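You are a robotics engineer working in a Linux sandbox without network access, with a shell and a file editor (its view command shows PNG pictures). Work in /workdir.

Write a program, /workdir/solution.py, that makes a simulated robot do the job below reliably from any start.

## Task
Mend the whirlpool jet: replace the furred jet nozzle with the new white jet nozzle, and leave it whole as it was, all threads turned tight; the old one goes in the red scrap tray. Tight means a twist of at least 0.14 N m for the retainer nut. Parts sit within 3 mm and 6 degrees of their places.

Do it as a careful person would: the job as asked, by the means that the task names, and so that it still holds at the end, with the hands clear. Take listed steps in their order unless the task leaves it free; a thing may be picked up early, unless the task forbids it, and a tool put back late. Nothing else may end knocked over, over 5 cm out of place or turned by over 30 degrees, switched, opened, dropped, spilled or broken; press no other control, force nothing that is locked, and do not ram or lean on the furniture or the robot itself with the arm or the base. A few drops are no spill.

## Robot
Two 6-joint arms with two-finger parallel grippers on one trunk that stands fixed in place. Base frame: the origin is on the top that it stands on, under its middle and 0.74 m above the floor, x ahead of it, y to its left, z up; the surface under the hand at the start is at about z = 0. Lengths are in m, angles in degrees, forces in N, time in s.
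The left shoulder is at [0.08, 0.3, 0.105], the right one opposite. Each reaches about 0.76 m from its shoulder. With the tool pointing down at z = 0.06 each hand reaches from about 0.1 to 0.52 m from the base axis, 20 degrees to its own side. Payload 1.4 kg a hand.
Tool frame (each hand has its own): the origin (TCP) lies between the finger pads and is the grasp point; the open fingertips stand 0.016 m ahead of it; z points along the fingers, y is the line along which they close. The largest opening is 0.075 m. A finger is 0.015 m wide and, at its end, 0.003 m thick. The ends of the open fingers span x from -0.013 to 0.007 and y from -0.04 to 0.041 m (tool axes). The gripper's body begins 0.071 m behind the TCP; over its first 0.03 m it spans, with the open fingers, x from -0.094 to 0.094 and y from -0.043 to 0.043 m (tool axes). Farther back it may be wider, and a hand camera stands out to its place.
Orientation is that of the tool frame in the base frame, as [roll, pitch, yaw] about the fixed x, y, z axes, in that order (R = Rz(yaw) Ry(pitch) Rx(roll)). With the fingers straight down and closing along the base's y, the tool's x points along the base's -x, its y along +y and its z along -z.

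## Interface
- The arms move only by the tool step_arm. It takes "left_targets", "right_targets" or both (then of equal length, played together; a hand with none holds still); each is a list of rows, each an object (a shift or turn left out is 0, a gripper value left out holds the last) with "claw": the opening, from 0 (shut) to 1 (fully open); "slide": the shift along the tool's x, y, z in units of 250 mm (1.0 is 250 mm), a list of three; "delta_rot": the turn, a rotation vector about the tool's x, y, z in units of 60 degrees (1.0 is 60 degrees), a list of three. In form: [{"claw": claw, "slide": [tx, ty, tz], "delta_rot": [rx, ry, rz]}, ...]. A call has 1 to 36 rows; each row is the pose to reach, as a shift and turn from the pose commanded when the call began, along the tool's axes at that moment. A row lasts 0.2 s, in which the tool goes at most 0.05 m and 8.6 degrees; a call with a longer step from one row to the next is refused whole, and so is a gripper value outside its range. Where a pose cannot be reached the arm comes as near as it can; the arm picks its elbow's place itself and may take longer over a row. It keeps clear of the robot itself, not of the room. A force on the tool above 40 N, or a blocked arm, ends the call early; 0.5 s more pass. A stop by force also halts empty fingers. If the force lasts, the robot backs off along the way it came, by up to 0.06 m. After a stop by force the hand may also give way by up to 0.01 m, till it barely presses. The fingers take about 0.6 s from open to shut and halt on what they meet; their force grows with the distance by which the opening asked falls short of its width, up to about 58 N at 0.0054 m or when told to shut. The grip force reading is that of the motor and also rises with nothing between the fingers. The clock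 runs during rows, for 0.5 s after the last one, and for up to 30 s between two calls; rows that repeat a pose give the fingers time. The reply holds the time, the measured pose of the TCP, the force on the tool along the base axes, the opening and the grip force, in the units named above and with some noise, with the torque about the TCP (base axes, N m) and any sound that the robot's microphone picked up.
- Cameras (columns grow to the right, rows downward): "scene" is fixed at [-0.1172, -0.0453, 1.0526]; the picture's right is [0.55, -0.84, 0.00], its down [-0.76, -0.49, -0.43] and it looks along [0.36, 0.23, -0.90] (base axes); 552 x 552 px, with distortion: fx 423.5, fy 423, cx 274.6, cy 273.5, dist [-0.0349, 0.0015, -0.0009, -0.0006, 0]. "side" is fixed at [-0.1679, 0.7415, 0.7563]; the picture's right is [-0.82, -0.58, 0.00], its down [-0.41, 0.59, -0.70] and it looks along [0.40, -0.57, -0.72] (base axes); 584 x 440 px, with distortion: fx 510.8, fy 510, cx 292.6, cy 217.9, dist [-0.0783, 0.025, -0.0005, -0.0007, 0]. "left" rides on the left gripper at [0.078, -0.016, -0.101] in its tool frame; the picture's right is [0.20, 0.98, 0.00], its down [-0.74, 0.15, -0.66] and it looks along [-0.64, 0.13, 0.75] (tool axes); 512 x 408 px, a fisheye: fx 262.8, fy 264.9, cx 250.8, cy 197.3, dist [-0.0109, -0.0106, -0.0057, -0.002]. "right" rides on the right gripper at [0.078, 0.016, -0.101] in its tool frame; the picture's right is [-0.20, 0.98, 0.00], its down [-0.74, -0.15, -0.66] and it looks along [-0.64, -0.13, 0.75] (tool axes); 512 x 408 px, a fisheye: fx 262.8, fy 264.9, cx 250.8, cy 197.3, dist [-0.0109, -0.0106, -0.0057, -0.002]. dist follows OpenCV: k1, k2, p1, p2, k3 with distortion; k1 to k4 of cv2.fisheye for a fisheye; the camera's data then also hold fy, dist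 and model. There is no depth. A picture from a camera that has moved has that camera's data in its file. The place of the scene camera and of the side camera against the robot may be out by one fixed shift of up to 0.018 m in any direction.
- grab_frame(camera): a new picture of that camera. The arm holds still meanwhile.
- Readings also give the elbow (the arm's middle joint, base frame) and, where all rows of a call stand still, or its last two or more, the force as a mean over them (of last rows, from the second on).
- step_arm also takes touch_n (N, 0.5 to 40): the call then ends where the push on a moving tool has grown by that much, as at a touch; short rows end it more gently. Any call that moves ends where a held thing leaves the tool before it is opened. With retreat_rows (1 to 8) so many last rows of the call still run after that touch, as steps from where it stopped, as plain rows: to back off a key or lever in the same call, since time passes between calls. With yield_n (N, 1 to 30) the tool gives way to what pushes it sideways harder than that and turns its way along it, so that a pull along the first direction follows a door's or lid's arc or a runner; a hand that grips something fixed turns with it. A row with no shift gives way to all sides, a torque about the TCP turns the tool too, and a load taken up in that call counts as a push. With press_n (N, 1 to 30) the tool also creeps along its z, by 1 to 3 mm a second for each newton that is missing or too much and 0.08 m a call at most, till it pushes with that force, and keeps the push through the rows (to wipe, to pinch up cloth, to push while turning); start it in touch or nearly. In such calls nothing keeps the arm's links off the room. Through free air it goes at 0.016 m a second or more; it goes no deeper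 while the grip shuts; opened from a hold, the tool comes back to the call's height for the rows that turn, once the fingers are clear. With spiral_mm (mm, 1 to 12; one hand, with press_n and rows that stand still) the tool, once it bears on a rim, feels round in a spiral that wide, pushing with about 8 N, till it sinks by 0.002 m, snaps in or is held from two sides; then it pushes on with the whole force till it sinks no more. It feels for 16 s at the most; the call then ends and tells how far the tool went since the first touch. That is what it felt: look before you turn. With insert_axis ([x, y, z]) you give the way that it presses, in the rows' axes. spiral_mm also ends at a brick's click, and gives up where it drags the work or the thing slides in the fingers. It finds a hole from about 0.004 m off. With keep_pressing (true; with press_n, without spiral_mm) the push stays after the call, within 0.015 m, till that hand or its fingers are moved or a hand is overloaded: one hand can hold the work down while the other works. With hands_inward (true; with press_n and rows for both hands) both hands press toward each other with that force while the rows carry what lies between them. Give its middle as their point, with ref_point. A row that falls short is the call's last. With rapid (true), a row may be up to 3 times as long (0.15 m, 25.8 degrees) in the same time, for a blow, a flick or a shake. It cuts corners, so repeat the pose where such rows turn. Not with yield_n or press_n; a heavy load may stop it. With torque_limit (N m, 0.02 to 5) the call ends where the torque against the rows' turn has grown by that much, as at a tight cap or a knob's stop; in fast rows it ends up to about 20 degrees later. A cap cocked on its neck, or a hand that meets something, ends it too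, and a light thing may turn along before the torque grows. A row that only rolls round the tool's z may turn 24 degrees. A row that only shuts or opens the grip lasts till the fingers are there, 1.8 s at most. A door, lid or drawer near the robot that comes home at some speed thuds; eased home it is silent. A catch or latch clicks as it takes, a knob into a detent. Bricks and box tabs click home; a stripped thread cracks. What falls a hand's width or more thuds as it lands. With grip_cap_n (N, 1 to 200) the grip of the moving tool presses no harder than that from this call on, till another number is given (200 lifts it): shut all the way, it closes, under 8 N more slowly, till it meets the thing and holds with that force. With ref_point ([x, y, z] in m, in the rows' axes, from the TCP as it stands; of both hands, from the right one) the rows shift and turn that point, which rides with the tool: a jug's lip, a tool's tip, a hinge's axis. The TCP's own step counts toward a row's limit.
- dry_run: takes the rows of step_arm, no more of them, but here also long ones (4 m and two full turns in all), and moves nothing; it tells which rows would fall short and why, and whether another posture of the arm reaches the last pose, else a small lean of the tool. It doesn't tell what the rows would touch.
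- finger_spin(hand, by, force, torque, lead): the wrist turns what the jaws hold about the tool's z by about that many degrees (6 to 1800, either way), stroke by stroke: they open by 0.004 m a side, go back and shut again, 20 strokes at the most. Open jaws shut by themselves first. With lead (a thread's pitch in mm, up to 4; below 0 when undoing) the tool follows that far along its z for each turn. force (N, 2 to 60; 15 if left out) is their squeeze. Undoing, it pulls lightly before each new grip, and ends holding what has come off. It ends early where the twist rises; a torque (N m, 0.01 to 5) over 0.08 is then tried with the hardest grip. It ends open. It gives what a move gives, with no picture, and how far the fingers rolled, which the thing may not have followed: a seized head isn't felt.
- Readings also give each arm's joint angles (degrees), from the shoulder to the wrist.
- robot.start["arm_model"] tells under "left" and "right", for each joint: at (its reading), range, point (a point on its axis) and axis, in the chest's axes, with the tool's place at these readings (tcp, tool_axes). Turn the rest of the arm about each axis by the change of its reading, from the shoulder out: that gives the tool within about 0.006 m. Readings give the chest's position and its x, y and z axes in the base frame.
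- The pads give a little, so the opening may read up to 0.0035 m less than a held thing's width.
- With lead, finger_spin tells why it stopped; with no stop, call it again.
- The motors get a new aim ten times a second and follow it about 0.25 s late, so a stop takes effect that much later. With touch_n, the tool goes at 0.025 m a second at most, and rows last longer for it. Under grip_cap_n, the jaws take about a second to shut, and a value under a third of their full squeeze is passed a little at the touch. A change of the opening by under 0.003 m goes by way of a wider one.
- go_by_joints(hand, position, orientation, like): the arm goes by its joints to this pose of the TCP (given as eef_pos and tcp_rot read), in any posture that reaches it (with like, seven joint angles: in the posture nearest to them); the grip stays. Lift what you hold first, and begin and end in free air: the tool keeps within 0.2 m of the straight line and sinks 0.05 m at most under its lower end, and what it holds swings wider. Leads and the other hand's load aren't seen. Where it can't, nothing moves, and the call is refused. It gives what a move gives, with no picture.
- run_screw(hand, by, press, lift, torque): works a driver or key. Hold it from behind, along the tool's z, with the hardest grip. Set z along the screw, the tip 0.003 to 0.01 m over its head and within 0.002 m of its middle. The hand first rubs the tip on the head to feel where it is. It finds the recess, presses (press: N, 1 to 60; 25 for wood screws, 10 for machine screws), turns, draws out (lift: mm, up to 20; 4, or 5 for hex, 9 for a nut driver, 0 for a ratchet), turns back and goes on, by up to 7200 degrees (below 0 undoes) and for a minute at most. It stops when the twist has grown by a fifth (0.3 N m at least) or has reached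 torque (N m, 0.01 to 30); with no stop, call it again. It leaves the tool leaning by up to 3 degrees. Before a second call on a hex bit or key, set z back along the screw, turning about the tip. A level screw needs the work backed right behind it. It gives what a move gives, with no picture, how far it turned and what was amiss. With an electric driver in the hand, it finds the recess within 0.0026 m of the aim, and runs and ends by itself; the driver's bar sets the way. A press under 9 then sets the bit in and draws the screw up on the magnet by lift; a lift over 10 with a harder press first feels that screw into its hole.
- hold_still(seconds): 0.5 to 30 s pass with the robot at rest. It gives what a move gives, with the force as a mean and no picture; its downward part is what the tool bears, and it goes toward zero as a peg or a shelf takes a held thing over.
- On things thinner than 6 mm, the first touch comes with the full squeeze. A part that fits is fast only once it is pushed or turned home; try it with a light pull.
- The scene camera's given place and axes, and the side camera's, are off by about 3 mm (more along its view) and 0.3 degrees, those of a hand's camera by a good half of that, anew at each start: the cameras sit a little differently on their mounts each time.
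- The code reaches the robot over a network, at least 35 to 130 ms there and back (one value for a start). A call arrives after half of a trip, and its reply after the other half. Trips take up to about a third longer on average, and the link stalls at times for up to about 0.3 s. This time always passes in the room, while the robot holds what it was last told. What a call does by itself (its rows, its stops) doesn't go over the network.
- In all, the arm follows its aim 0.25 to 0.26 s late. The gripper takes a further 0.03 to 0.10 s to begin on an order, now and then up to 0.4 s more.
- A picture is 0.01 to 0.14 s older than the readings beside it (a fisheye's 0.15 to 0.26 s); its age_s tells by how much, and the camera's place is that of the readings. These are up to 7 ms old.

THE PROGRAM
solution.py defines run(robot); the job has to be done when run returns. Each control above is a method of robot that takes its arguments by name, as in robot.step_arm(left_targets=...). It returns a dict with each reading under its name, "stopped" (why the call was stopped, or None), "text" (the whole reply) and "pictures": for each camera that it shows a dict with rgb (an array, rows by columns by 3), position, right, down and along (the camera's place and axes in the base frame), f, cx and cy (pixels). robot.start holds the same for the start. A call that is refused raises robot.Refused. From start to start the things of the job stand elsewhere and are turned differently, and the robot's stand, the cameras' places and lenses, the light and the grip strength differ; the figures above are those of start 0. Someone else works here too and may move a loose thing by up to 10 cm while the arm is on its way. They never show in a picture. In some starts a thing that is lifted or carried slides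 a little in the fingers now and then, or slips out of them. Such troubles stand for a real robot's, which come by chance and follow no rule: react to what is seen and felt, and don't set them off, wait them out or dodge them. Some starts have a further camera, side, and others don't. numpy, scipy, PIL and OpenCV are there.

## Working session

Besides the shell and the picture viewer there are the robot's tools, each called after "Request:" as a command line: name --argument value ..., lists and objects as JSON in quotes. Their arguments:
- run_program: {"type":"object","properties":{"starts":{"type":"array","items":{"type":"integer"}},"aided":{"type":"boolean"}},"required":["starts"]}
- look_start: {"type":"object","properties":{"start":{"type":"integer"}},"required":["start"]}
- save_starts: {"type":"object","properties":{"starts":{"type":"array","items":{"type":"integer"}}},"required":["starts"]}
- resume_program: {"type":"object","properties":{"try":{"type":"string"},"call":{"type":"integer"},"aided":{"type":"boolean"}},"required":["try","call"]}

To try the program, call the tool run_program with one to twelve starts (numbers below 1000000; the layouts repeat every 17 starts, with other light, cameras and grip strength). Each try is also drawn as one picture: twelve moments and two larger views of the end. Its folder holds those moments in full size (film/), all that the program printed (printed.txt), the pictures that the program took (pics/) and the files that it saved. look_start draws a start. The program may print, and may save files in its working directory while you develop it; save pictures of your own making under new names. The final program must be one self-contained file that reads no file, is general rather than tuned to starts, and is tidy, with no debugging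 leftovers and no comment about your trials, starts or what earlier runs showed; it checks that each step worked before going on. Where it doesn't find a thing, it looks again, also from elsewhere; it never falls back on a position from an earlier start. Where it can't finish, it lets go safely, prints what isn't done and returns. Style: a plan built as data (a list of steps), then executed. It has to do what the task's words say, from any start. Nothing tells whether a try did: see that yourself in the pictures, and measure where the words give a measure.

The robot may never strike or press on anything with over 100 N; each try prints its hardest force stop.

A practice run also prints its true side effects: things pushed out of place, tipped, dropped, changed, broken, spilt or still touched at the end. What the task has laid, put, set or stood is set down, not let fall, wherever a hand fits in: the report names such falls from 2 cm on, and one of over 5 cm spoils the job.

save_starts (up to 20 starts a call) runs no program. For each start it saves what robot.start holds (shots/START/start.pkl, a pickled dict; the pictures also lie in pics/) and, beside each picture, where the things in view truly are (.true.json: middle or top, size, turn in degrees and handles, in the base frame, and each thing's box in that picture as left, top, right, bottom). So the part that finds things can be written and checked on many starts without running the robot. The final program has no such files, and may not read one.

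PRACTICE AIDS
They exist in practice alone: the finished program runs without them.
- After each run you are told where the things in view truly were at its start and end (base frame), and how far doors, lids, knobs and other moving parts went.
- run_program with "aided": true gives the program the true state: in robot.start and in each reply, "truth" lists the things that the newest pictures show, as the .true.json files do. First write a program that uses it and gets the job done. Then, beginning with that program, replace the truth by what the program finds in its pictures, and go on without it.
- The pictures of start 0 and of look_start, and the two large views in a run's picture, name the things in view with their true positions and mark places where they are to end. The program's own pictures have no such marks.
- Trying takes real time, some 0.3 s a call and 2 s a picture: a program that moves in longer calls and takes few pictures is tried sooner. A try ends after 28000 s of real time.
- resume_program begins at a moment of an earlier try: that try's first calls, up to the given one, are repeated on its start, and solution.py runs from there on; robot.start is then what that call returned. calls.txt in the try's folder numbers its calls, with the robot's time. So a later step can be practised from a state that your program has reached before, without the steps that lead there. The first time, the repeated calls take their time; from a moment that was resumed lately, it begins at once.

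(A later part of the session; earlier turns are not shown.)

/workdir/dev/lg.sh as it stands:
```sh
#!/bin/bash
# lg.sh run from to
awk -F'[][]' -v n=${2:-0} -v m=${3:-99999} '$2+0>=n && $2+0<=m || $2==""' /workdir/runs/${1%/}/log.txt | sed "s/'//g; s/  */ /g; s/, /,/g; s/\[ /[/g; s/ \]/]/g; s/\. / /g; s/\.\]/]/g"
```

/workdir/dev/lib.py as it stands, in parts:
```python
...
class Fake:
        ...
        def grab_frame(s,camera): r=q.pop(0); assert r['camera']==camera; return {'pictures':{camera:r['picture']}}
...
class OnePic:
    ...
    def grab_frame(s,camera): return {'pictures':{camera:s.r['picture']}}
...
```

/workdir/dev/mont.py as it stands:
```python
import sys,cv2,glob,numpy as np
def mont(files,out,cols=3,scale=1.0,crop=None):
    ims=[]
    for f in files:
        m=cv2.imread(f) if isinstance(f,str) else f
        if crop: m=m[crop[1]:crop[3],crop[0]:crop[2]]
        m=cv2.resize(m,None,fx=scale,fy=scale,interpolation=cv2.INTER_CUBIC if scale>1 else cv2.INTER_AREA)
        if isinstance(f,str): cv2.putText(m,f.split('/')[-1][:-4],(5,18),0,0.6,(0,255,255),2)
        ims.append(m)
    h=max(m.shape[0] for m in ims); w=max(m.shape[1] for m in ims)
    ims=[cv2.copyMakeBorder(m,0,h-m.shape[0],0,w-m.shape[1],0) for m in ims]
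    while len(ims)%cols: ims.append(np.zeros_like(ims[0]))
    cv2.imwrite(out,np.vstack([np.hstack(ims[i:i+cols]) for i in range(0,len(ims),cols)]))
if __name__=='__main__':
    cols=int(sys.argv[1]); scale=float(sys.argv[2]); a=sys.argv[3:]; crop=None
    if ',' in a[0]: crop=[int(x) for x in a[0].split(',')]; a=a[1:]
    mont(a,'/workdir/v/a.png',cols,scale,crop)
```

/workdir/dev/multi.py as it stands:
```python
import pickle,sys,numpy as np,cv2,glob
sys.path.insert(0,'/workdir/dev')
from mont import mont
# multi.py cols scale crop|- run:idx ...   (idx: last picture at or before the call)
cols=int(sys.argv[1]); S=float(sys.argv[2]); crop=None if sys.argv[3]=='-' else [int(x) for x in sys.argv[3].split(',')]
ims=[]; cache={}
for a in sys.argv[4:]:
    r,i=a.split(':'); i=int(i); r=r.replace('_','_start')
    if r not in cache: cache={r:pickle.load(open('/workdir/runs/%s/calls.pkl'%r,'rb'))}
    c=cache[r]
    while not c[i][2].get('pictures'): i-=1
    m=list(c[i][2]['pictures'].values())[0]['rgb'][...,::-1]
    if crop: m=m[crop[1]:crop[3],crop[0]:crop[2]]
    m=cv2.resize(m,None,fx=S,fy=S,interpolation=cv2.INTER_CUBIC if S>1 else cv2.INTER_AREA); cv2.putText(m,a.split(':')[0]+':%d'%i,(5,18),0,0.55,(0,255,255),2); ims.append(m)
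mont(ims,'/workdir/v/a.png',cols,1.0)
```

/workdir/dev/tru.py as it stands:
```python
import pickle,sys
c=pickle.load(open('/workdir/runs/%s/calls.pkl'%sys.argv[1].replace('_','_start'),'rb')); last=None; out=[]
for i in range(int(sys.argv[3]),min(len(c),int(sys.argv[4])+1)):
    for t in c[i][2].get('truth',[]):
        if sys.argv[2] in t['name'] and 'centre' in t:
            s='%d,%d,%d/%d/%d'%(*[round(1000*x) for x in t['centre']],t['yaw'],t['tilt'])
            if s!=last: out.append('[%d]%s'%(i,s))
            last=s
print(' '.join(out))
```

Request:
run_program --starts '[17,19,22,25,26,28,29,30,31,33,35,38]' --aided true

```text
start 17: the program did not end by itself; ended at 123 s after 78 calls; force stops 0; side effects: none; picture: runs/019_start17/film.png
truly, at the start (base frame, m): white jet nozzle middle [0.115, 0.183, 0.018], turned -78.0 degrees; chrome trim ring middle [0.23, 0.287, 0.073], turned -90.0 degrees; furred jet nozzle middle [0.23, 0.287, 0.083], turned -90.0 degrees; jet scrap top [0.152, 0.442, 0.004], turned -107.0 degrees; jet leaflet middle [0.507, 0.282, 0.133], turned -98.0 degrees; drain cover middle [0.36, -0.333, 0.004], turned -90.0 degrees; drain leaflet middle [0.544, -0.243, 0.133], turned -90.0 degrees; green mosaic tile middle [0.388, -0.088, 0.006], turned -88.0 degrees; white mosaic tile middle [0.308, -0.088, 0.006], turned -87.0 degrees; green mosaic tile middle [0.228, -0.088, 0.006], turned -95.0 degrees; spacer block middle [0.145, -0.203, 0.007], turned 0.0 degrees; red scrap tray middle [0.152, 0.442, 0.013], turned -107.0 degrees; blue mosaic tile middle [0.388, -0.003, 0.006], turned -92.0 degrees; blue mosaic tile middle [0.308, -0.003, 0.006], turned -86.0 degrees; spacer block middle [0.145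, -0.103, 0.007], turned 0.0 degrees; white mosaic tile middle [0.228, -0.003, 0.006], turned -93.0 degrees
truly, at the end (base frame, m): white jet nozzle middle [0.115, 0.183, 0.018], turned -78.0 degrees; retainer nut middle [0.23, 0.287, 0.074], turned -90.0 degrees; chrome trim ring middle [0.23, 0.287, 0.073], turned -90.0 degrees; furred jet nozzle middle [0.23, 0.287, 0.083], turned -90.0 degrees; jet scrap top [0.152, 0.442, 0.004], turned -107.0 degrees; drain cover middle [0.36, -0.333, 0.004], turned -90.0 degrees; drain leaflet middle [0.544, -0.243, 0.133], turned -90.0 degrees; red scrap tray middle [0.152, 0.442, 0.013], turned -107.0 degrees; green mosaic tile middle [0.388, -0.088, 0.006], turned -88.0 degrees; white mosaic tile middle [0.308, -0.088, 0.006], turned -87.0 degrees; jet leaflet middle [0.507, 0.282, 0.133], turned -98.0 degrees; green mosaic tile middle [0.228, -0.088, 0.006], turned -95.0 degrees; spacer block middle [0.145, -0.203, 0.007], turned 0.0 degrees; blue mosaic tile middle [0.388, -0.003, 0.006], turned -92.0 degrees; white mosaic tile middle [0.228, -0.003, 0.006], turned -93.0 degrees; hair basket middle [0.15, -0.003, 0.023], turned -90.0 degrees

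start 19: the program ran to its end; ended at 492 s after 408 calls; force stops 0; side effects: none; picture: runs/019_start19/film.png
truly, at the start (base frame, m): white jet nozzle middle [0.138, 0.248, 0.018], turned 136.0 degrees; chrome trim ring middle [0.23, 0.287, 0.073], turned -90.0 degrees; furred jet nozzle middle [0.23, 0.287, 0.083], turned -90.0 degrees; jet scrap top [0.191, 0.117, 0.004], turned -157.0 degrees; jet leaflet middle [0.518, 0.253, 0.133], turned -92.0 degrees; drain cover middle [0.36, -0.333, 0.004], turned -90.0 degrees; drain leaflet middle [0.544, -0.243, 0.133], turned -90.0 degrees; green mosaic tile middle [0.388, -0.088, 0.006], turned -88.0 degrees; white mosaic tile middle [0.308, -0.088, 0.006], turned -87.0 degrees; red scrap tray middle [0.191, 0.117, 0.013], turned -157.0 degrees; green mosaic tile middle [0.228, -0.088, 0.006], turned -95.0 degrees; spacer block middle [0.145, -0.203, 0.007], turned 0.0 degrees; blue mosaic tile middle [0.388, -0.003, 0.006], turned -92.0 degrees; blue mosaic tile middle [0.308, -0.003, 0.006], turned -86.0 degrees; spacer block middle [0.145, -0.103, 0.007], turned 0.0 degrees; white mosaic tile middle [0.228, -0.003, 0.006], turned -93.0 degrees
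truly, at the end (base frame, m): white jet nozzle middle [0.138, 0.248, 0.018], turned 136.0 degrees; retainer nut middle [0.311, 0.426, 0.011], turned -114.0 degrees; chrome trim ring middle [0.314, 0.148, 0.017], turned -117.0 degrees; furred jet nozzle middle [0.195, 0.119, 0.022], turned -140.0 degrees; jet scrap top [0.191, 0.117, 0.004], turned -157.0 degrees; drain cover middle [0.36, -0.333, 0.004], turned -90.0 degrees; drain leaflet middle [0.544, -0.243, 0.133], turned -90.0 degrees; red scrap tray middle [0.191, 0.117, 0.013], turned -157.0 degrees; green mosaic tile middle [0.388, -0.088, 0.006], turned -88.0 degrees; white mosaic tile middle [0.308, -0.088, 0.006], turned -87.0 degrees; hair basket middle [0.15, -0.003, 0.023], turned -90.0 degrees; green mosaic tile middle [0.228, -0.088, 0.006], turned -95.0 degrees; spacer block middle [0.145, -0.203, 0.007], turned 0.0 degrees; white mosaic tile middle [0.228, -0.003, 0.006], turned -93.0 degrees; blue mosaic tile middle [0.388, -0.003, 0.006], turned -92.0 degrees; blue mosaic tile middle [0.308, -0.003, 0.006], turned -86.0 degrees

start 22: the program ran to its end; ended at 872 s after 417 calls; force stops 0; side effects: none; picture: runs/019_start22/film.png
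truly, at the start (base frame, m): white jet nozzle middle [0.15, 0.395, 0.018], turned 64.0 degrees; chrome trim ring middle [0.23, 0.287, 0.073], turned -90.0 degrees; furred jet nozzle middle [0.23, 0.287, 0.083], turned -90.0 degrees; jet scrap top [0.274, 0.433, 0.004], turned -97.0 degrees; jet leaflet middle [0.504, 0.272, 0.133], turned -94.0 degrees; drain cover middle [0.36, -0.333, 0.004], turned -90.0 degrees; drain leaflet middle [0.544, -0.243, 0.133], turned -90.0 degrees; red scrap tray middle [0.274, 0.433, 0.013], turned -97.0 degrees; green mosaic tile middle [0.388, -0.088, 0.006], turned -88.0 degrees; white mosaic tile middle [0.308, -0.088, 0.006], turned -87.0 degrees; green mosaic tile middle [0.228, -0.088, 0.006], turned -95.0 degrees; spacer block middle [0.145, -0.203, 0.007], turned 0.0 degrees; blue mosaic tile middle [0.388, -0.003, 0.006], turned -92.0 degrees; blue mosaic tile middle [0.308, -0.003, 0.006], turned -86.0 degrees; spacer block middle [0.145, -0.103, 0.007], turned 0.0 degrees; white mosaic tile middle [0.228, -0.003, 0.006], turned -93.0 degrees
truly, at the end (base frame, m): white jet nozzle middle [0.23, 0.287, 0.083], turned 69.0 degrees; retainer nut middle [0.23, 0.287, 0.074], turned 8.0 degrees; chrome trim ring middle [0.23, 0.287, 0.073], turned -89.0 degrees; furred jet nozzle middle [0.276, 0.43, 0.022], turned -93.0 degrees; jet scrap top [0.274, 0.433, 0.004], turned -97.0 degrees; drain cover middle [0.36, -0.333, 0.004], turned -90.0 degrees; drain leaflet middle [0.544, -0.243, 0.133], turned -90.0 degrees; red scrap tray middle [0.274, 0.433, 0.013], turned -97.0 degrees; green mosaic tile middle [0.388, -0.088, 0.006], turned -88.0 degrees; white mosaic tile middle [0.308, -0.088, 0.006], turned -87.0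 degrees; jet leaflet middle [0.504, 0.272, 0.133], turned -94.0 degrees; green mosaic tile middle [0.228, -0.088, 0.006], turned -95.0 degrees; spacer block middle [0.145, -0.203, 0.007], turned 0.0 degrees; blue mosaic tile middle [0.388, -0.003, 0.006], turned -92.0 degrees; blue mosaic tile middle [0.308, -0.003, 0.006], turned -86.0 degrees; white mosaic tile middle [0.228, -0.003, 0.006], turned -93.0 degrees

start 25: the program ran to its end; ended at 842 s after 390 calls; force stops 0; side effects: none; picture: runs/019_start25/film.png
truly, at the start (base frame, m): white jet nozzle middle [0.252, 0.084, 0.018], turned -63.0 degrees; chrome trim ring middle [0.23, 0.287, 0.073], turned -90.0 degrees; furred jet nozzle middle [0.23, 0.287, 0.083], turned -90.0 degrees; jet scrap top [0.225, 0.439, 0.004], turned -74.0 degrees; jet leaflet middle [0.5, 0.282, 0.133], turned -80.0 degrees; drain cover middle [0.36, -0.333, 0.004], turned -90.0 degrees; drain leaflet middle [0.544, -0.243, 0.133], turned -90.0 degrees; green mosaic tile middle [0.388, -0.088, 0.006], turned -88.0 degrees; white mosaic tile middle [0.308, -0.088, 0.006], turned -87.0 degrees; red scrap tray middle [0.225, 0.439, 0.013], turned -74.0 degrees; green mosaic tile middle [0.228, -0.088, 0.006], turned -95.0 degrees; spacer block middle [0.145, -0.203, 0.007], turned 0.0 degrees; blue mosaic tile middle [0.388, -0.003, 0.006], turned -92.0 degrees; blue mosaic tile middle [0.308, -0.003, 0.006], turned -86.0 degrees; spacer block middle [0.145, -0.103, 0.007], turned 0.0 degrees; white mosaic tile middle [0.228, -0.003, 0.006], turned -93.0 degrees
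truly, at the end (base frame, m): white jet nozzle middle [0.23, 0.287, 0.083], turned -22.0 degrees; retainer nut middle [0.23, 0.287, 0.074], turned -36.0 degrees; chrome trim ring middle [0.23, 0.287, 0.073], turned -89.0 degrees; furred jet nozzle middle [0.221, 0.438, 0.022], turned -109.0 degrees; jet scrap top [0.225, 0.439, 0.004], turned -74.0 degrees; drain cover middle [0.36, -0.333, 0.004], turned -90.0 degrees; drain leaflet middle [0.544, -0.243, 0.133], turned -90.0 degrees; red scrap tray middle [0.225, 0.439, 0.013], turned -74.0 degrees; green mosaic tile middle [0.388, -0.088, 0.006], turned -88.0 degrees; white mosaic tile middle [0.308, -0.088, 0.006], turned -87.0 degrees; jet leaflet middle [0.5, 0.282, 0.133], turned -80.0 degrees; green mosaic tile middle [0.228, -0.088, 0.006], turned -95.0 degrees; spacer block middle [0.145, -0.203, 0.007], turned 0.0 degrees; blue mosaic tile middle [0.388, -0.003, 0.006], turned -92.0 degrees; blue mosaic tile middle [0.308, -0.003, 0.006], turned -86.0 degrees; white mosaic tile middle [0.228, -0.003, 0.006], turned -93.0 degrees

start 26: the program ran to its end; ended at 1278 s after 580 calls; force stops 0; side effects: none; picture: runs/019_start26/film.png
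truly, at the start (base frame, m): white jet nozzle middle [0.141, 0.162, 0.018], turned -163.0 degrees; chrome trim ring middle [0.23, 0.187, 0.073], turned -90.0 degrees; furred jet nozzle middle [0.23, 0.187, 0.083], turned -90.0 degrees; jet scrap top [0.192, 0.364, 0.004], turned -86.0 degrees; drain leaflet middle [0.544, -0.343, 0.133], turned -90.0 degrees; green mosaic tile middle [0.388, -0.188, 0.006], turned -88.0 degrees; jet leaflet middle [0.505, 0.18, 0.133], turned -84.0 degrees; white mosaic tile middle [0.308, -0.188, 0.006], turned -87.0 degrees; drain cover middle [0.36, -0.433, 0.004], turned -90.0 degrees; blue mosaic tile middle [0.388, -0.103, 0.006], turned -92.0 degrees; green mosaic tile middle [0.228, -0.188, 0.006], turned -95.0 degrees; blue mosaic tile middle [0.308, -0.103, 0.006], turned -86.0 degrees; red scrap tray middle [0.192, 0.364, 0.013], turned -86.0 degrees; spacer block middle [0.145, -0.303, 0.007], turned 0.0 degrees; white mosaic tile middle [0.228, -0.103, 0.006], turned -93.0 degrees; spacer block middle [0.145, -0.203, 0.007], turned 0.0 degrees
truly, at the end (base frame, m): white jet nozzle middle [0.23, 0.187, 0.083], turned -58.0 degrees; retainer nut middle [0.23, 0.187, 0.074], turned 43.0 degrees; chrome trim ring middle [0.23, 0.187, 0.073], turned -89.0 degrees; furred jet nozzle middle [0.193, 0.364, 0.022], turned -84.0 degrees; jet scrap top [0.192, 0.364, 0.004], turned -86.0 degrees; drain leaflet middle [0.544, -0.343, 0.133], turned -90.0 degrees; green mosaic tile middle [0.388, -0.188, 0.006], turned -88.0 degrees; white mosaic tile middle [0.308, -0.188, 0.006], turned -87.0 degrees; drain cover middle [0.36, -0.433, 0.004], turned -90.0 degrees; blue mosaic tile middle [0.388, -0.103, 0.006], turned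 -92.0 degrees; green mosaic tile middle [0.228, -0.188, 0.006], turned -95.0 degrees; red scrap tray middle [0.192, 0.364, 0.013], turned -86.0 degrees; blue mosaic tile middle [0.308, -0.103, 0.006], turned -86.0 degrees; jet leaflet middle [0.505, 0.18, 0.133], turned -84.0 degrees; spacer block middle [0.145, -0.303, 0.007], turned 0.0 degrees; white mosaic tile middle [0.228, -0.103, 0.006], turned -93.0 degrees

start 28: the program did not end by itself; ended at 94 s after 64 calls; force stops 0; side effects: jet trim is still touched; picture: runs/019_start28/film.png
truly, at the start (base frame, m): white jet nozzle middle [0.165, 0.381, 0.018], turned -139.0 degrees; retainer nut middle [0.28, 0.337, 0.074], turned -90.0 degrees; chrome trim ring middle [0.28, 0.337, 0.073], turned -90.0 degrees; furred jet nozzle middle [0.28, 0.337, 0.083], turned -90.0 degrees; jet scrap top [0.2, 0.5, 0.004], turned -79.0 degrees; drain cover middle [0.41, -0.283, 0.004], turned -90.0 degrees; jet leaflet middle [0.582, 0.311, 0.133], turned -86.0 degrees; drain leaflet middle [0.594, -0.193, 0.133], turned -90.0 degrees; spacer block middle [0.195, -0.153, 0.007], turned 0.0 degrees; blue mosaic tile middle [0.358, 0.047, 0.006], turned -86.0 degrees; blue mosaic tile middle [0.438, 0.047, 0.006], turned -92.0 degrees; white mosaic tile middle [0.358, -0.038, 0.006], turned -87.0 degrees; green mosaic tile middle [0.438, -0.038, 0.006], turned -88.0 degrees; white mosaic tile middle [0.278, 0.047, 0.006], turned -93.0 degrees; red scrap tray middle [0.2, 0.5, 0.013], turned -79.0 degrees; green mosaic tile middle [0.278, -0.038, 0.006], turned -95.0 degrees
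truly, at the end (base frame, m): white jet nozzle middle [0.165, 0.381, 0.018], turned -139.0 degrees; retainer nut middle [0.28, 0.337, 0.074], turned -90.0 degrees; chrome trim ring middle [0.28, 0.337, 0.073], turned -90.0 degrees; furred jet nozzle middle [0.28, 0.337, 0.083], turned -90.0 degrees; jet scrap top [0.2, 0.5, 0.004], turned -79.0 degrees; drain cover middle [0.41, -0.283, 0.004], turned -90.0 degrees; red scrap tray middle [0.2, 0.5, 0.013], turned -79.0 degrees; drain leaflet middle [0.594, -0.193, 0.133], turned -90.0 degrees; spacer block middle [0.195, -0.153, 0.007], turned 0.0 degrees; white mosaic tile middle [0.358, -0.038, 0.006], turned -87.0 degrees; green mosaic tile middle [0.438, -0.038, 0.006], turned -88.0 degrees; jet leaflet middle [0.582, 0.311, 0.133], turned -86.0 degrees; white mosaic tile middle [0.278, 0.047, 0.006], turned -93.0 degrees; green mosaic tile middle [0.278, -0.038, 0.006], turned -95.0 degrees; hair basket middle [0.2, 0.047, 0.023], turned -90.0 degrees; blue mosaic tile middle [0.358, 0.047, 0.006], turned -86.0 degrees

start 29: the program ran to its end; ended at 1002 s after 521 calls; force stops 0; side effects: none; picture: runs/019_start29/film.png
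truly, at the start (base frame, m): white jet nozzle middle [0.194, -0.006, 0.018], turned 42.0 degrees; retainer nut middle [0.23, 0.187, 0.074], turned -90.0 degrees; chrome trim ring middle [0.23, 0.187, 0.073], turned -90.0 degrees; furred jet nozzle middle [0.23, 0.187, 0.083], turned -90.0 degrees; jet scrap top [0.24, 0.34, 0.004], turned -101.0 degrees; red scrap tray middle [0.24, 0.34, 0.013], turned -101.0 degrees; drain leaflet middle [0.544, -0.343, 0.133], turned -90.0 degrees; green mosaic tile middle [0.388, -0.188, 0.006], turned -88.0 degrees; white mosaic tile middle [0.308, -0.188, 0.006], turned -87.0 degrees; drain cover middle [0.36, -0.433, 0.004], turned -90.0 degrees; jet leaflet middle [0.492, 0.183, 0.133], turned -83.0 degrees; blue mosaic tile middle [0.388, -0.103, 0.006], turned -92.0 degrees; green mosaic tile middle [0.228, -0.188, 0.006], turned -95.0 degrees; blue mosaic tile middle [0.308, -0.103, 0.006], turned -86.0 degrees; spacer block middle [0.145, -0.303, 0.007], turned 0.0 degrees; white mosaic tile middle [0.228, -0.103, 0.006], turned -93.0 degrees
truly, at the end (base frame, m): white jet nozzle middle [0.23, 0.187, 0.083], turned 74.0 degrees; retainer nut middle [0.23, 0.187, 0.074], turned -20.0 degrees; chrome trim ring middle [0.23, 0.187, 0.073], turned -86.0 degrees; furred jet nozzle middle [0.242, 0.338, 0.022], turned -34.0 degrees; jet scrap top [0.24, 0.34, 0.004], turned -101.0 degrees; drain leaflet middle [0.544, -0.343, 0.133], turned -90.0 degrees; green mosaic tile middle [0.388, -0.188, 0.006], turned -88.0 degrees; white mosaic tile middle [0.308, -0.188, 0.006], turned -87.0 degrees; drain cover middle [0.36, -0.433, 0.004], turned -90.0 degrees; red scrap tray middle [0.24, 0.34, 0.013], turned -101.0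 degrees; blue mosaic tile middle [0.388, -0.103, 0.006], turned -92.0 degrees; green mosaic tile middle [0.228, -0.188, 0.006], turned -95.0 degrees; blue mosaic tile middle [0.308, -0.103, 0.006], turned -86.0 degrees; jet leaflet middle [0.492, 0.183, 0.133], turned -83.0 degrees; spacer block middle [0.145, -0.303, 0.007], turned 0.0 degrees; white mosaic tile middle [0.228, -0.103, 0.006], turned -93.0 degrees

start 30: the program ran to its end; ended at 733 s after 329 calls; force stops 0; side effects: none; picture: runs/019_start30/film.png
truly, at the start (base frame, m): white jet nozzle middle [0.145, 0.164, 0.018], turned -60.0 degrees; retainer nut middle [0.23, 0.287, 0.074], turned -90.0 degrees; chrome trim ring middle [0.23, 0.287, 0.073], turned -90.0 degrees; furred jet nozzle middle [0.23, 0.287, 0.083], turned -90.0 degrees; jet scrap top [0.171, 0.446, 0.004], turned -97.0 degrees; drain cover middle [0.36, -0.333, 0.004], turned -90.0 degrees; drain leaflet middle [0.544, -0.243, 0.133], turned -90.0 degrees; jet leaflet middle [0.468, 0.277, 0.133], turned -92.0 degrees; red scrap tray middle [0.171, 0.446, 0.013], turned -97.0 degrees; green mosaic tile middle [0.388, -0.088, 0.006], turned -88.0 degrees; white mosaic tile middle [0.308, -0.088, 0.006], turned -87.0 degrees; green mosaic tile middle [0.228, -0.088, 0.006], turned -95.0 degrees; spacer block middle [0.145, -0.203, 0.007], turned 0.0 degrees; blue mosaic tile middle [0.388, -0.003, 0.006], turned -92.0 degrees; blue mosaic tile middle [0.308, -0.003, 0.006], turned -86.0 degrees; white mosaic tile middle [0.228, -0.003, 0.006], turned -93.0 degrees
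truly, at the end (base frame, m): white jet nozzle middle [0.23, 0.288, 0.083], turned -25.0 degrees; retainer nut middle [0.23, 0.287, 0.074], turned -17.0 degrees; chrome trim ring middle [0.23, 0.287, 0.073], turned -90.0 degrees; furred jet nozzle middle [0.17, 0.441, 0.022], turned -123.0 degrees; jet scrap top [0.171, 0.446, 0.004], turned -97.0 degrees; drain cover middle [0.36, -0.333, 0.004], turned -90.0 degrees; drain leaflet middle [0.544, -0.243, 0.133], turned -90.0 degrees; red scrap tray middle [0.171, 0.446, 0.013], turned -97.0 degrees; green mosaic tile middle [0.388, -0.088, 0.006], turned -88.0 degrees; jet leaflet middle [0.468, 0.277, 0.133], turned -92.0 degrees; white mosaic tile middle [0.308, -0.088, 0.006], turned -87.0 degrees; green mosaic tile middle [0.228, -0.088, 0.006], turned -95.0 degrees; spacer block middle [0.145, -0.203, 0.007], turned 0.0 degrees; blue mosaic tile middle [0.388, -0.003, 0.006], turned -92.0 degrees; white mosaic tile middle [0.228, -0.003, 0.006], turned -93.0 degrees; blue mosaic tile middle [0.308, -0.003, 0.006], turned -86.0 degrees

start 31: the program ran to its end; ended at 778 s after 367 calls; force stops 0; side effects: none; picture: runs/019_start31/film.png
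truly, at the start (base frame, m): white jet nozzle middle [0.149, 0.02, 0.018], turned 107.0 degrees; retainer nut middle [0.28, 0.137, 0.074], turned -90.0 degrees; chrome trim ring middle [0.28, 0.137, 0.073], turned -90.0 degrees; furred jet nozzle middle [0.28, 0.137, 0.083], turned -90.0 degrees; jet scrap top [0.243, 0.308, 0.004], turned -78.0 degrees; white mosaic tile middle [0.358, -0.238, 0.006], turned -87.0 degrees; green mosaic tile middle [0.438, -0.238, 0.006], turned -88.0 degrees; green mosaic tile middle [0.278, -0.238, 0.006], turned -95.0 degrees; blue mosaic tile middle [0.358, -0.153, 0.006], turned -86.0 degrees; blue mosaic tile middle [0.438, -0.153, 0.006], turned -92.0 degrees; red scrap tray middle [0.243, 0.308, 0.013], turned -78.0 degrees; drain leaflet middle [0.594, -0.393, 0.133], turned -90.0 degrees; white mosaic tile middle [0.278, -0.153, 0.006], turned -93.0 degrees; drain cover middle [0.41, -0.483, 0.004], turned -90.0 degrees; jet leaflet middle [0.526, 0.098, 0.133], turned -89.0 degrees; spacer block middle [0.195, -0.253, 0.007], turned 0.0 degrees
truly, at the end (base frame, m): white jet nozzle middle [0.28, 0.137, 0.083], turned 142.0 degrees; retainer nut middle [0.28, 0.137, 0.074], turned -35.0 degrees; chrome trim ring middle [0.28, 0.137, 0.073], turned -82.0 degrees; furred jet nozzle middle [0.246, 0.305, 0.022], turned -51.0 degrees; jet scrap top [0.243, 0.308, 0.004], turned -78.0 degrees; white mosaic tile middle [0.358, -0.238, 0.006], turned -87.0 degrees; green mosaic tile middle [0.438, -0.238, 0.006], turned -88.0 degrees; green mosaic tile middle [0.278, -0.238, 0.006], turned -95.0 degrees; blue mosaic tile middle [0.358, -0.153, 0.006], turned -86.0 degrees; blue mosaic tile middle [0.438, -0.153,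 0.006], turned -92.0 degrees; drain leaflet middle [0.594, -0.393, 0.133], turned -90.0 degrees; white mosaic tile middle [0.278, -0.153, 0.006], turned -93.0 degrees; drain cover middle [0.41, -0.483, 0.004], turned -90.0 degrees; red scrap tray middle [0.243, 0.308, 0.013], turned -78.0 degrees; spacer block middle [0.195, -0.253, 0.007], turned 0.0 degrees; spacer block middle [0.195, -0.353, 0.007], turned 0.0 degrees

start 33: the program ran to its end; ended at 774 s after 353 calls; force stops 0; side effects: none; picture: runs/019_start33/film.png
truly, at the start (base frame, m): white jet nozzle middle [0.205, 0.165, 0.018], turned 177.0 degrees; retainer nut middle [0.28, 0.137, 0.074], turned -90.0 degrees; chrome trim ring middle [0.28, 0.137, 0.073], turned -90.0 degrees; furred jet nozzle middle [0.28, 0.137, 0.083], turned -90.0 degrees; jet scrap top [0.093, 0.137, 0.004], turned -19.0 degrees; white mosaic tile middle [0.358, -0.238, 0.006], turned -87.0 degrees; green mosaic tile middle [0.438, -0.238, 0.006], turned -88.0 degrees; green mosaic tile middle [0.278, -0.238, 0.006], turned -95.0 degrees; blue mosaic tile middle [0.358, -0.153, 0.006], turned -86.0 degrees; blue mosaic tile middle [0.438, -0.153, 0.006], turned -92.0 degrees; drain leaflet middle [0.594, -0.393, 0.133], turned -90.0 degrees; white mosaic tile middle [0.278, -0.153, 0.006], turned -93.0 degrees; drain cover middle [0.41, -0.483, 0.004], turned -90.0 degrees; spacer block middle [0.195, -0.253, 0.007], turned 0.0 degrees; jet leaflet middle [0.572, 0.122, 0.133], turned -90.0 degrees; spacer block middle [0.195, -0.353, 0.007], turned 0.0 degrees
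truly, at the end (base frame, m): white jet nozzle middle [0.28, 0.137, 0.083], turned -77.0 degrees; retainer nut middle [0.28, 0.137, 0.074], turned -16.0 degrees; chrome trim ring middle [0.28, 0.137, 0.073], turned -81.0 degrees; furred jet nozzle middle [0.094, 0.135, 0.022], turned -131.0 degrees; jet scrap top [0.093, 0.137, 0.004], turned -19.0 degrees; green mosaic tile middle [0.438, -0.238, 0.006], turned -88.0 degrees; white mosaic tile middle [0.358, -0.238, 0.006], turned -87.0 degrees; green mosaic tile middle [0.278, -0.238, 0.006], turned -95.0 degrees; blue mosaic tile middle [0.438, -0.153, 0.006], turned -92.0 degrees; blue mosaic tile middle [0.358, -0.153, 0.006], turned -86.0 degrees; drain leaflet middle [0.594, -0.393, 0.133], turned -90.0 degrees; white mosaic tile middle [0.278, -0.153, 0.006], turned -93.0 degrees; drain cover middle [0.41, -0.483, 0.004], turned -90.0 degrees; red scrap tray middle [0.093, 0.137, 0.013], turned -19.0 degrees; spacer block middle [0.195, -0.253, 0.007], turned 0.0 degrees; spacer block middle [0.195, -0.353, 0.007], turned 0.0 degrees

start 35: the program ran to its end; ended at 684 s after 315 calls; force stops 0; side effects: none; picture: runs/019_start35/film.png
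truly, at the start (base frame, m): white jet nozzle middle [0.346, 0.023, 0.018], turned 143.0 degrees; retainer nut middle [0.28, 0.137, 0.074], turned -90.0 degrees; chrome trim ring middle [0.28, 0.137, 0.073], turned -90.0 degrees; furred jet nozzle middle [0.28, 0.137, 0.083], turned -90.0 degrees; jet scrap top [0.137, 0.053, 0.004], turned -43.0 degrees; white mosaic tile middle [0.358, -0.238, 0.006], turned -87.0 degrees; green mosaic tile middle [0.438, -0.238, 0.006], turned -88.0 degrees; green mosaic tile middle [0.278, -0.238, 0.006], turned -95.0 degrees; blue mosaic tile middle [0.358, -0.153, 0.006], turned -86.0 degrees; blue mosaic tile middle [0.438, -0.153, 0.006], turned -92.0 degrees; drain leaflet middle [0.594, -0.393, 0.133], turned -90.0 degrees; white mosaic tile middle [0.278, -0.153, 0.006], turned -93.0 degrees; jet leaflet middle [0.537, 0.116, 0.133], turned -99.0 degrees; drain cover middle [0.41, -0.483, 0.004], turned -90.0 degrees; spacer block middle [0.195, -0.253, 0.007], turned 0.0 degrees; spacer block middle [0.195, -0.353, 0.007], turned 0.0 degrees
truly, at the end (base frame, m): white jet nozzle middle [0.28, 0.137, 0.083], turned 171.0 degrees; retainer nut middle [0.28, 0.137, 0.074], turned -21.0 degrees; chrome trim ring middle [0.28, 0.137, 0.073], turned -90.0 degrees; furred jet nozzle middle [0.137, 0.055, 0.022], turned -125.0 degrees; jet scrap top [0.136, 0.054, 0.004], turned -43.0 degrees; green mosaic tile middle [0.438, -0.238, 0.006], turned -88.0 degrees; white mosaic tile middle [0.358, -0.238, 0.006], turned -87.0 degrees; green mosaic tile middle [0.278, -0.238, 0.006], turned -95.0 degrees; blue mosaic tile middle [0.438, -0.153, 0.006], turned -92.0 degrees; blue mosaic tile middle [0.358, -0.153, 0.006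], turned -86.0 degrees; drain leaflet middle [0.594, -0.393, 0.133], turned -90.0 degrees; white mosaic tile middle [0.278, -0.153, 0.006], turned -93.0 degrees; red scrap tray middle [0.136, 0.054, 0.013], turned -43.0 degrees; drain cover middle [0.41, -0.483, 0.004], turned -90.0 degrees; spacer block middle [0.195, -0.253, 0.007], turned 0.0 degrees; spacer block middle [0.195, -0.353, 0.007], turned 0.0 degrees

start 38: the program ran to its end; ended at 755 s after 341 calls; force stops 0; side effects: none; picture: runs/019_start38/film.png
truly, at the start (base frame, m): white jet nozzle middle [0.386, 0.008, 0.018], turned 63.0 degrees; retainer nut middle [0.28, 0.137, 0.074], turned -90.0 degrees; chrome trim ring middle [0.28, 0.137, 0.073], turned -90.0 degrees; furred jet nozzle middle [0.28, 0.137, 0.083], turned -90.0 degrees; jet scrap top [0.251, 0.296, 0.004], turned -102.0 degrees; green mosaic tile middle [0.438, -0.238, 0.006], turned -88.0 degrees; white mosaic tile middle [0.358, -0.238, 0.006], turned -87.0 degrees; green mosaic tile middle [0.278, -0.238, 0.006], turned -95.0 degrees; red scrap tray middle [0.251, 0.296, 0.013], turned -102.0 degrees; blue mosaic tile middle [0.438, -0.153, 0.006], turned -92.0 degrees; blue mosaic tile middle [0.358, -0.153, 0.006], turned -86.0 degrees; drain leaflet middle [0.594, -0.393, 0.133], turned -90.0 degrees; white mosaic tile middle [0.278, -0.153, 0.006], turned -93.0 degrees; drain cover middle [0.41, -0.483, 0.004], turned -90.0 degrees; spacer block middle [0.195, -0.253, 0.007], turned 0.0 degrees; spacer block middle [0.195, -0.353, 0.007], turned 0.0 degrees
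truly, at the end (base frame, m): white jet nozzle middle [0.28, 0.137, 0.083], turned 67.0 degrees; retainer nut middle [0.28, 0.137, 0.074], turned -18.0 degrees; chrome trim ring middle [0.28, 0.137, 0.073], turned -89.0 degrees; furred jet nozzle middle [0.245, 0.296, 0.022], turned -55.0 degrees; jet scrap top [0.251, 0.296, 0.004], turned -102.0 degrees; green mosaic tile middle [0.438, -0.238, 0.006], turned -88.0 degrees; white mosaic tile middle [0.358, -0.238, 0.006], turned -87.0 degrees; green mosaic tile middle [0.278, -0.238, 0.006], turned -95.0 degrees; blue mosaic tile middle [0.438, -0.153, 0.006], turned -92.0 degrees; blue mosaic tile middle [0.358, -0.153, 0.006], turned -86.0 degrees; drain leaflet middle [0.594, -0.393, 0.133], turned -90.0 degrees; white mosaic tile middle [0.278, -0.153, 0.006], turned -93.0 degrees; red scrap tray middle [0.251, 0.296, 0.013], turned -102.0 degrees; drain cover middle [0.41, -0.483, 0.004], turned -90.0 degrees; spacer block middle [0.195, -0.253, 0.007], turned 0.0 degrees; spacer block middle [0.195, -0.353, 0.007], turned 0.0 degrees
```

```bash
cd /workdir && python3 dev/ev.py 019; for s in 17 28; do echo "# $s"; ls runs/019_start$s; cat runs/019_start$s/printed.txt | tail -8 | cut -c1-300; tail -5 runs/019_start$s/log.txt | cut -c1-250; tail -3 runs/019_start$s/calls.txt | cut -c1-200; done
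```

```text
## 019_start17 no calls
## 019_start19 calls 409 t492 lower 1 -1 -0 | 
     [258] seat the white nozzle: the fingers do not get round the white nozzle
     [331] seat the white nozzle: the fingers do not get round the white nozzle
     [405] seat the white nozzle: the fingers do not get round the white nozzle
     [408] not done: seat the white nozzle; screw the retainer nut on tight; snap the trim ring on; stand clear
## 019_start22 calls 418 t872 lower 1 -1 -1 -1 15 0 -3 | 
## 019_start25 calls 391 t842 lower -0 -0 -2 -2 1 26 26 -2 | 
## 019_start26 calls 581 t1278 lower 1 0 -2 3 6 -1 -0 26 26 -3 | 
     [323] screw the retainer nut on tight: the retainer nut is tight but not home
     [331] screw the retainer nut on tight: the fingers do not get round the retainer nut
## 019_start28 no calls
## 019_start29 calls 522 t1002 lower 0 -1 -4 -1 -1 24 24 24 24 25 24 -0 25 26 25 -3 | F tilt21@158
     [158] ["left hand out of reach, approached as far as the arm can: row 5 (row 5: the arm would meet the robot's body; short by 0.009 m and 5.0 degrees)"]
     [158] put the furred nozzle in the scrap tray: the arm cannot reach there
     [403] snap the trim ring on: the trim ring does not go into its place
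## 019_start30 calls 330 t733 lower 1 2 2 -3 1 -3 | 
## 019_start31 calls 368 t778 lower 2 2 -3 -2 13 7 -0 -3 | 
## 019_start33 calls 354 t774 lower -0 2 -1 -3 -1 -0 -3 | 
## 019_start35 calls 316 t684 lower -1 2 3 -3 -0 27 -2 | 
## 019_start38 calls 342 t755 lower 0 1 -3 -2 0 -2 | W tilt24@168
# 17
calls.txt
film
film.png
log.txt
pics
printed.txt
solution.py
[78]    find_fingers () -> [-1.9 -0.3  1.7]
[78]    tray True <[156.  448.   18.2] z[0. 0.] y75>
[78]    offsets [-0.  -0.  -0.5  0.1 -1.   1.9] jet <[230.6 288.   56. ] z[0. 0.] y-0> mount <[  79.9  -15.9 -102.5] z[-36.9   7.6] y78> [-7.2  0.8 -0. ] wall 0.5400000000000011
[78] ===== find the scrap tray
[78] ===== find the white nozzle
76 119.1 s dry_run
77 123.1 s step_arm
78 123.2 s grab_frame
# 28
calls.txt
film
film.png
log.txt
pics
printed.txt
solution.py
[59]    see_fitted (trim ring) -> (-0.757, 0.0918, 1.19)
[60]   mv t85 n10 <[281.9 338.4  83.3] z[ 0.8 -0.1] y-169> lag [ 0.7  0.9  1.2 -0.2 -0.8  0.7] F [0.1 0.8 2.6] Tz -0.09 w 74.7 
[61]   mv t87 n5 <[280.6 338.4  82.7] z[ 0.5 -0.1] y-169> lag [ 0.9  1.   1.1  0.7 -0.2  0.1] F [-1.1  0.4  1.7] Tz -0.04 w 74.7 
[62]   mv t90 n5 <[280.8 338.4  82.6] z[ 0.6 -0.1] y-169> lag [ 1.1  0.1  1.2  0.2 -0.   0.2] F [1.2 0.9 1.6] Tz 0.00 w 74.7 
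[63]   mv t92 n5 <[281.  337.8  82.7] z[ 0.5 -0.1] y-170> lag [ 1.   1.   0.3  0.8 -0.   0.1] F [-2.5  0.4  0.2] Tz 0.05 w 74.7 
62 89.8 s step_arm
63 91.7 s step_arm
64 94.4 s step_arm
```

```bash
cd /workdir && free -m; cat /sys/fs/cgroup/memory.max /sys/fs/cgroup/memory.peak /sys/fs/cgroup/memory.events 2>/dev/null; dmesg 2>/dev/null | tail -5; df -h /workdir | tail -1; du -sh runs; cat runs/019_start17/printed.txt runs/019_start28/printed.txt; ls -la runs/019_start17 runs/019_start28 runs/019_start30| head -40; nproc
```

```text
               total        used        free      shared  buff/cache   available
Mem:            3984         362        3248          13         598        3621
Swap:              0           0           0
/dev/vda        252G  4.5G   77G   6% /
2.5G	runs
runs/019_start17:
total 1456
drwxr-xr-x  4 agent agent    4096 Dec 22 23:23 .
drwxr-xr-x 51 agent agent    4096 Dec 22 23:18 ..
-rw-r--r--  1 agent agent    1493 Jan  1  1970 calls.txt
drwxr-xr-x  2 agent agent    4096 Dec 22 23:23 film
-rw-r--r--  1 agent agent 1379787 Jan  1  1970 film.png
-rw-r--r--  1 agent agent    7760 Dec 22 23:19 log.txt
drwxr-xr-x  2 agent agent    4096 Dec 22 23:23 pics
-rw-r--r--  1 agent agent       0 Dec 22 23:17 printed.txt
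-rw-r--r--  1 agent agent   81357 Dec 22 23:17 solution.py

runs/019_start28:
total 1480
drwxr-xr-x  4 agent agent    4096 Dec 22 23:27 .
drwxr-xr-x 51 agent agent    4096 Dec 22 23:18 ..
-rw-r--r--  1 agent agent    1201 Jan  1  1970 calls.txt
drwxr-xr-x  2 agent agent    4096 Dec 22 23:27 film
-rw-r--r--  1 agent agent 1401037 Jan  1  1970 film.png
-rw-r--r--  1 agent agent    7065 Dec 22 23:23 log.txt
drwxr-xr-x  2 agent agent    4096 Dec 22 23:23 pics
-rw-r--r--  1 agent agent       0 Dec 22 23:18 printed.txt
-rw-r--r--  1 agent agent   81357 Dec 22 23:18 solution.py

runs/019_start30:
total 35408
drwxr-xr-x  4 agent agent     4096 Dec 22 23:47 .
drwxr-xr-x 51 agent agent     4096 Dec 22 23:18 ..
-rw-r--r--  1 agent agent 34769877 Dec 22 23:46 calls.pkl
-rw-r--r--  1 agent agent     6779 Jan  1  1970 calls.txt
drwxr-xr-x  2 agent agent     4096 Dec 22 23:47 film
-rw-r--r--  1 agent agent  1327283 Jan  1  1970 film.png
-rw-r--r--  1 agent agent    43614 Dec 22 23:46 log.txt
drwxr-xr-x  2 agent agent     4096 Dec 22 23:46 pics
-rw-r--r--  1 agent agent        0 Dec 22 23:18 printed.txt
-rw-r--r--  1 agent agent    81357 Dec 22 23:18 solution.py
2
```

```bash
cd /workdir && python3 dev/tru.py 019_19 "white jet" 150 408 | cut -c1-400; dev/lg.sh 019_start19 180 260 | grep -v 'look S\|DRY' | cut -c1-170 | tail -32; python3 dev/multi.py 3 1 - 019_19:255 019_19:250 019_19:200
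```

```text
[150]138,248,18/136/0
[196] look W[138 248 18]/136/0 N[311 426 11]/-114/0 R[314 148 17]/-117/0 F[198 111 54]/-140/2 T[191 117 13]/-157/0
[196] fit_part (furred nozzle) -> (<[198.4 106.4 35.8] z[-0.7 0.4] y-58>,0.755)
[196] in_hand <[1 0.2 40.7] z[-1.3 0.3] y179>
[196] in_tray () -> True
[197] mv t351 n8 <[193.8 111.3 52.3] z[1.3 -0.4] y122> lag [-0.3 0.8 1 -0.7 -0.7 -0.2] F [0.2 -0.3 2.8] Tz -0.01 w 13.8 
[198] mv t353 n7 <[193.1 112.7 48.4] z[1.2 -0.4] y122> lag [-0.7 0.4 0.6 -0.6 -1.4 -0] F [0.5 -2.8 2.2] Tz -0.01 w 13.8 
[199] mv t356 n7 <[194 112.4 44.7] z[1.1 -0.7] y122> lag [-0.4 1.1 0.8 -0.8 -1.1 0.2] F [-1.5 -0.3 4] Tz -0.01 w 13.8 
[200] mv t358 n7 <[193.1 111.9 44.6] z[1.2 -0.6] y122> lag [-0 1.5 1.6 -1.9 -0.5 -0.1] F [1.5 -1.5 7.7] Tz 0.03 w 13.8 
[200] lower () -> -0.000162
[201] mv t359 n2 <[193.3 112.7 45] z[1.2 -0.5] y122> lag [0 0.4 -0.3 0.1 -0.3 0.2] F [0.5 1 -1.2] Tz -0.02 w 13.8 
[202] mv t360 n3 <[193.5 112.9 45.1] z[1.3 -0.4] y122> lag [-0 0.3 -0.2 0.1 -0.5 0.2] F [-0.2 1.8 -1.5] Tz -0.04 w 31.5 
[203] mv t364 n9 <[192 114.3 96.3] z[1.2 0.8] y121> lag [-0.6 -0.8 -0.7 -0.2 -0.8 -0] F [1.3 1.4 -3.7] Tz -0.05 w 31.5 
[204] fit_part (furred nozzle) -> (<[195.2 112.5 2.5] z[0.3 -0.4] y0>,0.637)
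[204] in_tray () -> True
[204] ===== seat the white nozzle
[212] plan_grip (white nozzle) -> (<[139.3 247 -2.8] z[0 0] y1>,<[0 0 40] z[0 0] y180>)
[215] mv t371 n6 <[191.3 113.3 140.7] z[1.3 1.2] y121> lag [-0.6 -0.1 -0.7 0.3 -0.7 -0.4] F [-0.6 2.6 -3.7] Tz -0.05 w 74.7 
[216] mv t375 n13 <[139.9 243.5 141.3] z[3.8 -1.7] y-179> lag [-1.8 0.3 0.7 1.2 -1.1 -1.3] F [0.7 -2.4 2.6] Tz -0.02 w 74.7 
[217] fit_part (white nozzle) -> (<[139.5 246.5 -2.6] z[0.2 0.1] y-0>,0.815)
[217] confirm (white nozzle) -> True
[251] plan_grip (white nozzle) -> (<[139.5 246.5 -2.6] z[0 0] y10>,<[2.1 0 39.8] z[-11.9 0] y180>)
[253] mv t389 n6 <[143.7 245.2 139.4] z[-0.8 -6] y-171> lag [-0.3 1 0.1 1.7 -0.4 0.1] F [-0.2 -2 1.2] Tz 0.02 w 51.0 
[254] mv t393 n10 <[144.4 247.5 59.9] z[-11.1 -2.3] y-170> lag [0.3 1 0.7 0 0 1.1] F [0.2 -0.3 2.5] Tz 0.00 w 36.0 
[255] look W[138 248 18]/136/0 N[311 426 11]/-114/0 R[314 148 17]/-117/0 F[195 119 22]/-140/0 T[191 117 13]/-157/0
[255] fit_part (white nozzle) -> (<[137.8 248 -1.9] z[0.2 0] y-0>,0.754)
[256] mv t395 n5 <[142.4 247.7 61.4] z[-11 -2.3] y-170> lag [0.3 -0.1 0.8 0.9 -0.3 0.2] F [3.7 -2.2 1.2] Tz 0.06 w 32.0 
[257] mv t397 n5 <[140.9 248.2 60.5] z[-11.3 -2.3] y-170> lag [0 0.3 0.7 0.3 -0.4 0.2] F [2.4 -1.8 1.9] Tz 0.10 w 32.0 
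[258] mv t399 n8 <[140.8 247.5 48.4] z[-11.3 -2.6] y-170> lag [0 2.2 2.5 -2.7 -0.1 0.5] F [-0.1 -1.3 16] Tz -0.11 w 31.9 
[258] seat the white nozzle: the fingers do not get round the white nozzle
[259] mv t400 n2 <[141 247.6 48.6] z[-11.3 -2.6] y-170> lag [0 0.3 -0.2 0.3 -0.4 0.2] F [-0.5 -1.3 11.3] Tz -0.04 w 31.9 
[260] mv t405 n12 <[140.9 248.6 125.4] z[-4.2 -4.4] y-171> lag [-0.1 -0 -3.4 2.7 -0.8 0.5] F [-0.9 -2.3 -3.9] Tz 0.05 w 31.8 
[260] ===== seat the white nozzle
```

View /workdir/v/a.png

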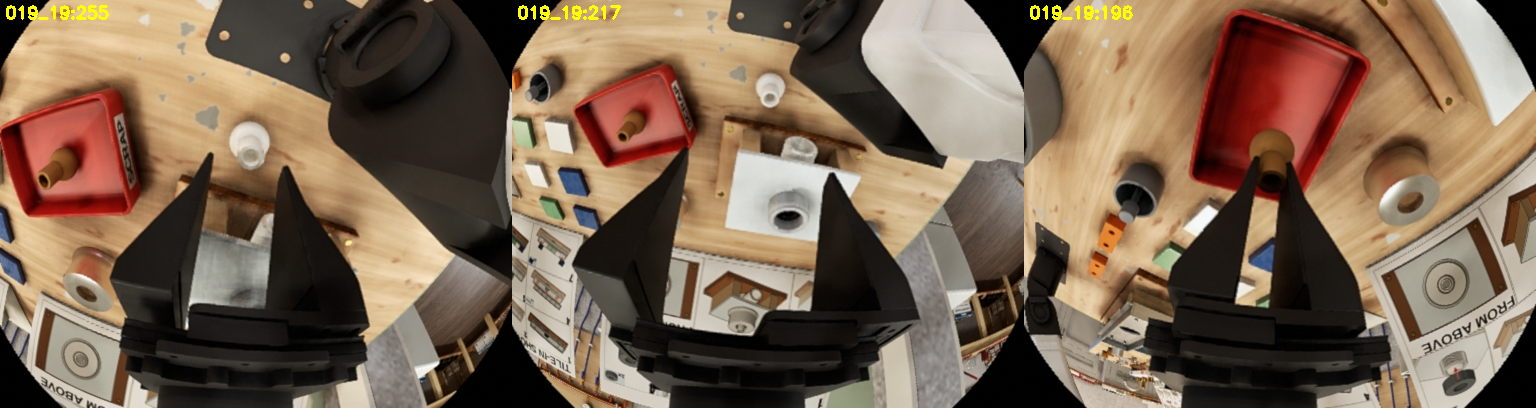

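```bash
cd /workdir && dev/lg.sh 013_start2 | grep -A12 'seat the white' | cut -c1-170 | head -30; dev/lg.sh 019_start19 204 255 | cut -c1-140 | grep 'DRY' | sed 's/.*DRY//' | cut -c1-100 | sort | uniq -c | sort -rn | head -5; dev/lg.sh 019_start19 259 408 | grep 'plan_grip\|not get\| n8 ' | cut -c1-170
cat > solution.py <<'E'
def run(robot):
    for c in ('scene','side','left','right'):
        try: robot.grab_frame(camera=c)
        except Exception as e: print(c,e)
E
```

```text
[151] ===== seat the white nozzle
[152] plan_grip (white nozzle) -> (<[127.5 245.2 0] z[0 0] y1>,<[0 0 40] z[0 0] y180>)
[155] mv t239 n2 <[186.7 102.1 109.8] z[0.7 0.5] y122> lag [-0 -0.7 -1 0.8 -0.1 -0] F [0.8 0.8 -4] Tz -0.09 w 31.6 
[156] mv t242 n13 <[154.4 255.4 110.9] z[0.3 -0.3] y-160> lag [-0.5 -0.2 0.9 0.5 -0.5 1] F [2.7 -2.8 3.2] Tz -0.02 w 31.6 
[157] look S[230 287 61]/-90/0 W[138 248 18]/136/0 N[139 461 11]/-55/0 R[245 441 17]/-45/0 F[195 113 22]/-141/0 T[191 117 13]/-157/0
[157] fit_part (white nozzle) -> (<[129 242.8 -1.8] z[0.2 0] y-0>,0.782)
[157] confirm (white nozzle) -> True
[158] plan_grip (white nozzle) -> (<[129 242.8 -1.8] z[0 0] y0>,<[0 0 40] z[0 0] y180>)
[160] mv t244 n4 <[129.7 244.2 110.9] z[0.1 0.5] y-179> lag [0.7 -0.9 1 0.6 0.3 -0.8] F [2.3 0.5 3.3] Tz 0.11 w 31.6 
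[161] mv t246 n5 <[127 241.3 57] z[-1.2 0] y180> lag [-0.1 -0.3 0.9 -0.6 -0.3 -0.5] F [0.5 0.5 3.1] Tz 0.11 w 31.6 
[162] look W[138 248 18]/136/0 R[245 441 17]/-45/0 F[195 113 22]/-141/0 T[191 117 13]/-157/0
[162] fit_part (white nozzle) -> (<[131.5 240.9 -2] z[0.3 0.1] y-0>,0.593)
[163] mv t247 n1 <[131.4 242.4 58.1] z[0.5 0.1] y-180> lag [-0.1 0 -1 -0.6 0.4 0.2] F [-1.7 0.4 -3.1] Tz -0.06 w 31.6 
     22  left hand would fall short: row 2,3,4,5,6,7,8,9,10,11,12,13,14,15,16,17,18
      4  left hand would fall short: row 9,10,11,12,13,14,15,16,17,18,19,20,21,22 (row
      3  left hand would fall short: row 3,4,5,6,7,8,9,10,11,12,13,14,15,16,17,18,1
      3  left hand would fall short: row 1,2,3,4,5,6,7,8,9,10,11,12,13,14,15,16,17,
      1  left hand would fall short: row 8,9,10,11,12,13,14,15,16,17,18,19,20,21,22 (
[286] plan_grip (white nozzle) -> (<[137.8 248 -1.9] z[0 0] y11>,<[2.1 0 39.8] z[-11.9 0] y180>)
[325] plan_grip (white nozzle) -> (<[140.5 247.4 -2.5] z[0 0] y1>,<[2.1 0 39.8] z[-11.9 0] y180>)
[331] mv t441 n8 <[141.5 247.8 48.8] z[-11.5 -0.6] y-178> lag [0.6 2.3 2.6 -3.1 -0.5 -0.9] F [0.5 -1.6 18.7] Tz -0.15 w 31.6 
[331] seat the white nozzle: the fingers do not get round the white nozzle
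[359] plan_grip (white nozzle) -> (<[137.8 248 -2.6] z[0 0] y11>,<[2.1 0 39.8] z[-11.9 0] y180>)
[398] plan_grip (white nozzle) -> (<[140.1 246.9 -3.1] z[0 0] y1>,<[2.1 0 39.8] z[-11.9 0] y180>)
[405] mv t485 n8 <[142.8 248.7 49.1] z[-11.6 -0.7] y-178> lag [1.8 1.9 2.6 -2.9 -0.4 -0.2] F [2 -2 18.8] Tz -0.20 w 31.6 
[405] seat the white nozzle: the fingers do not get round the white nozzle
```

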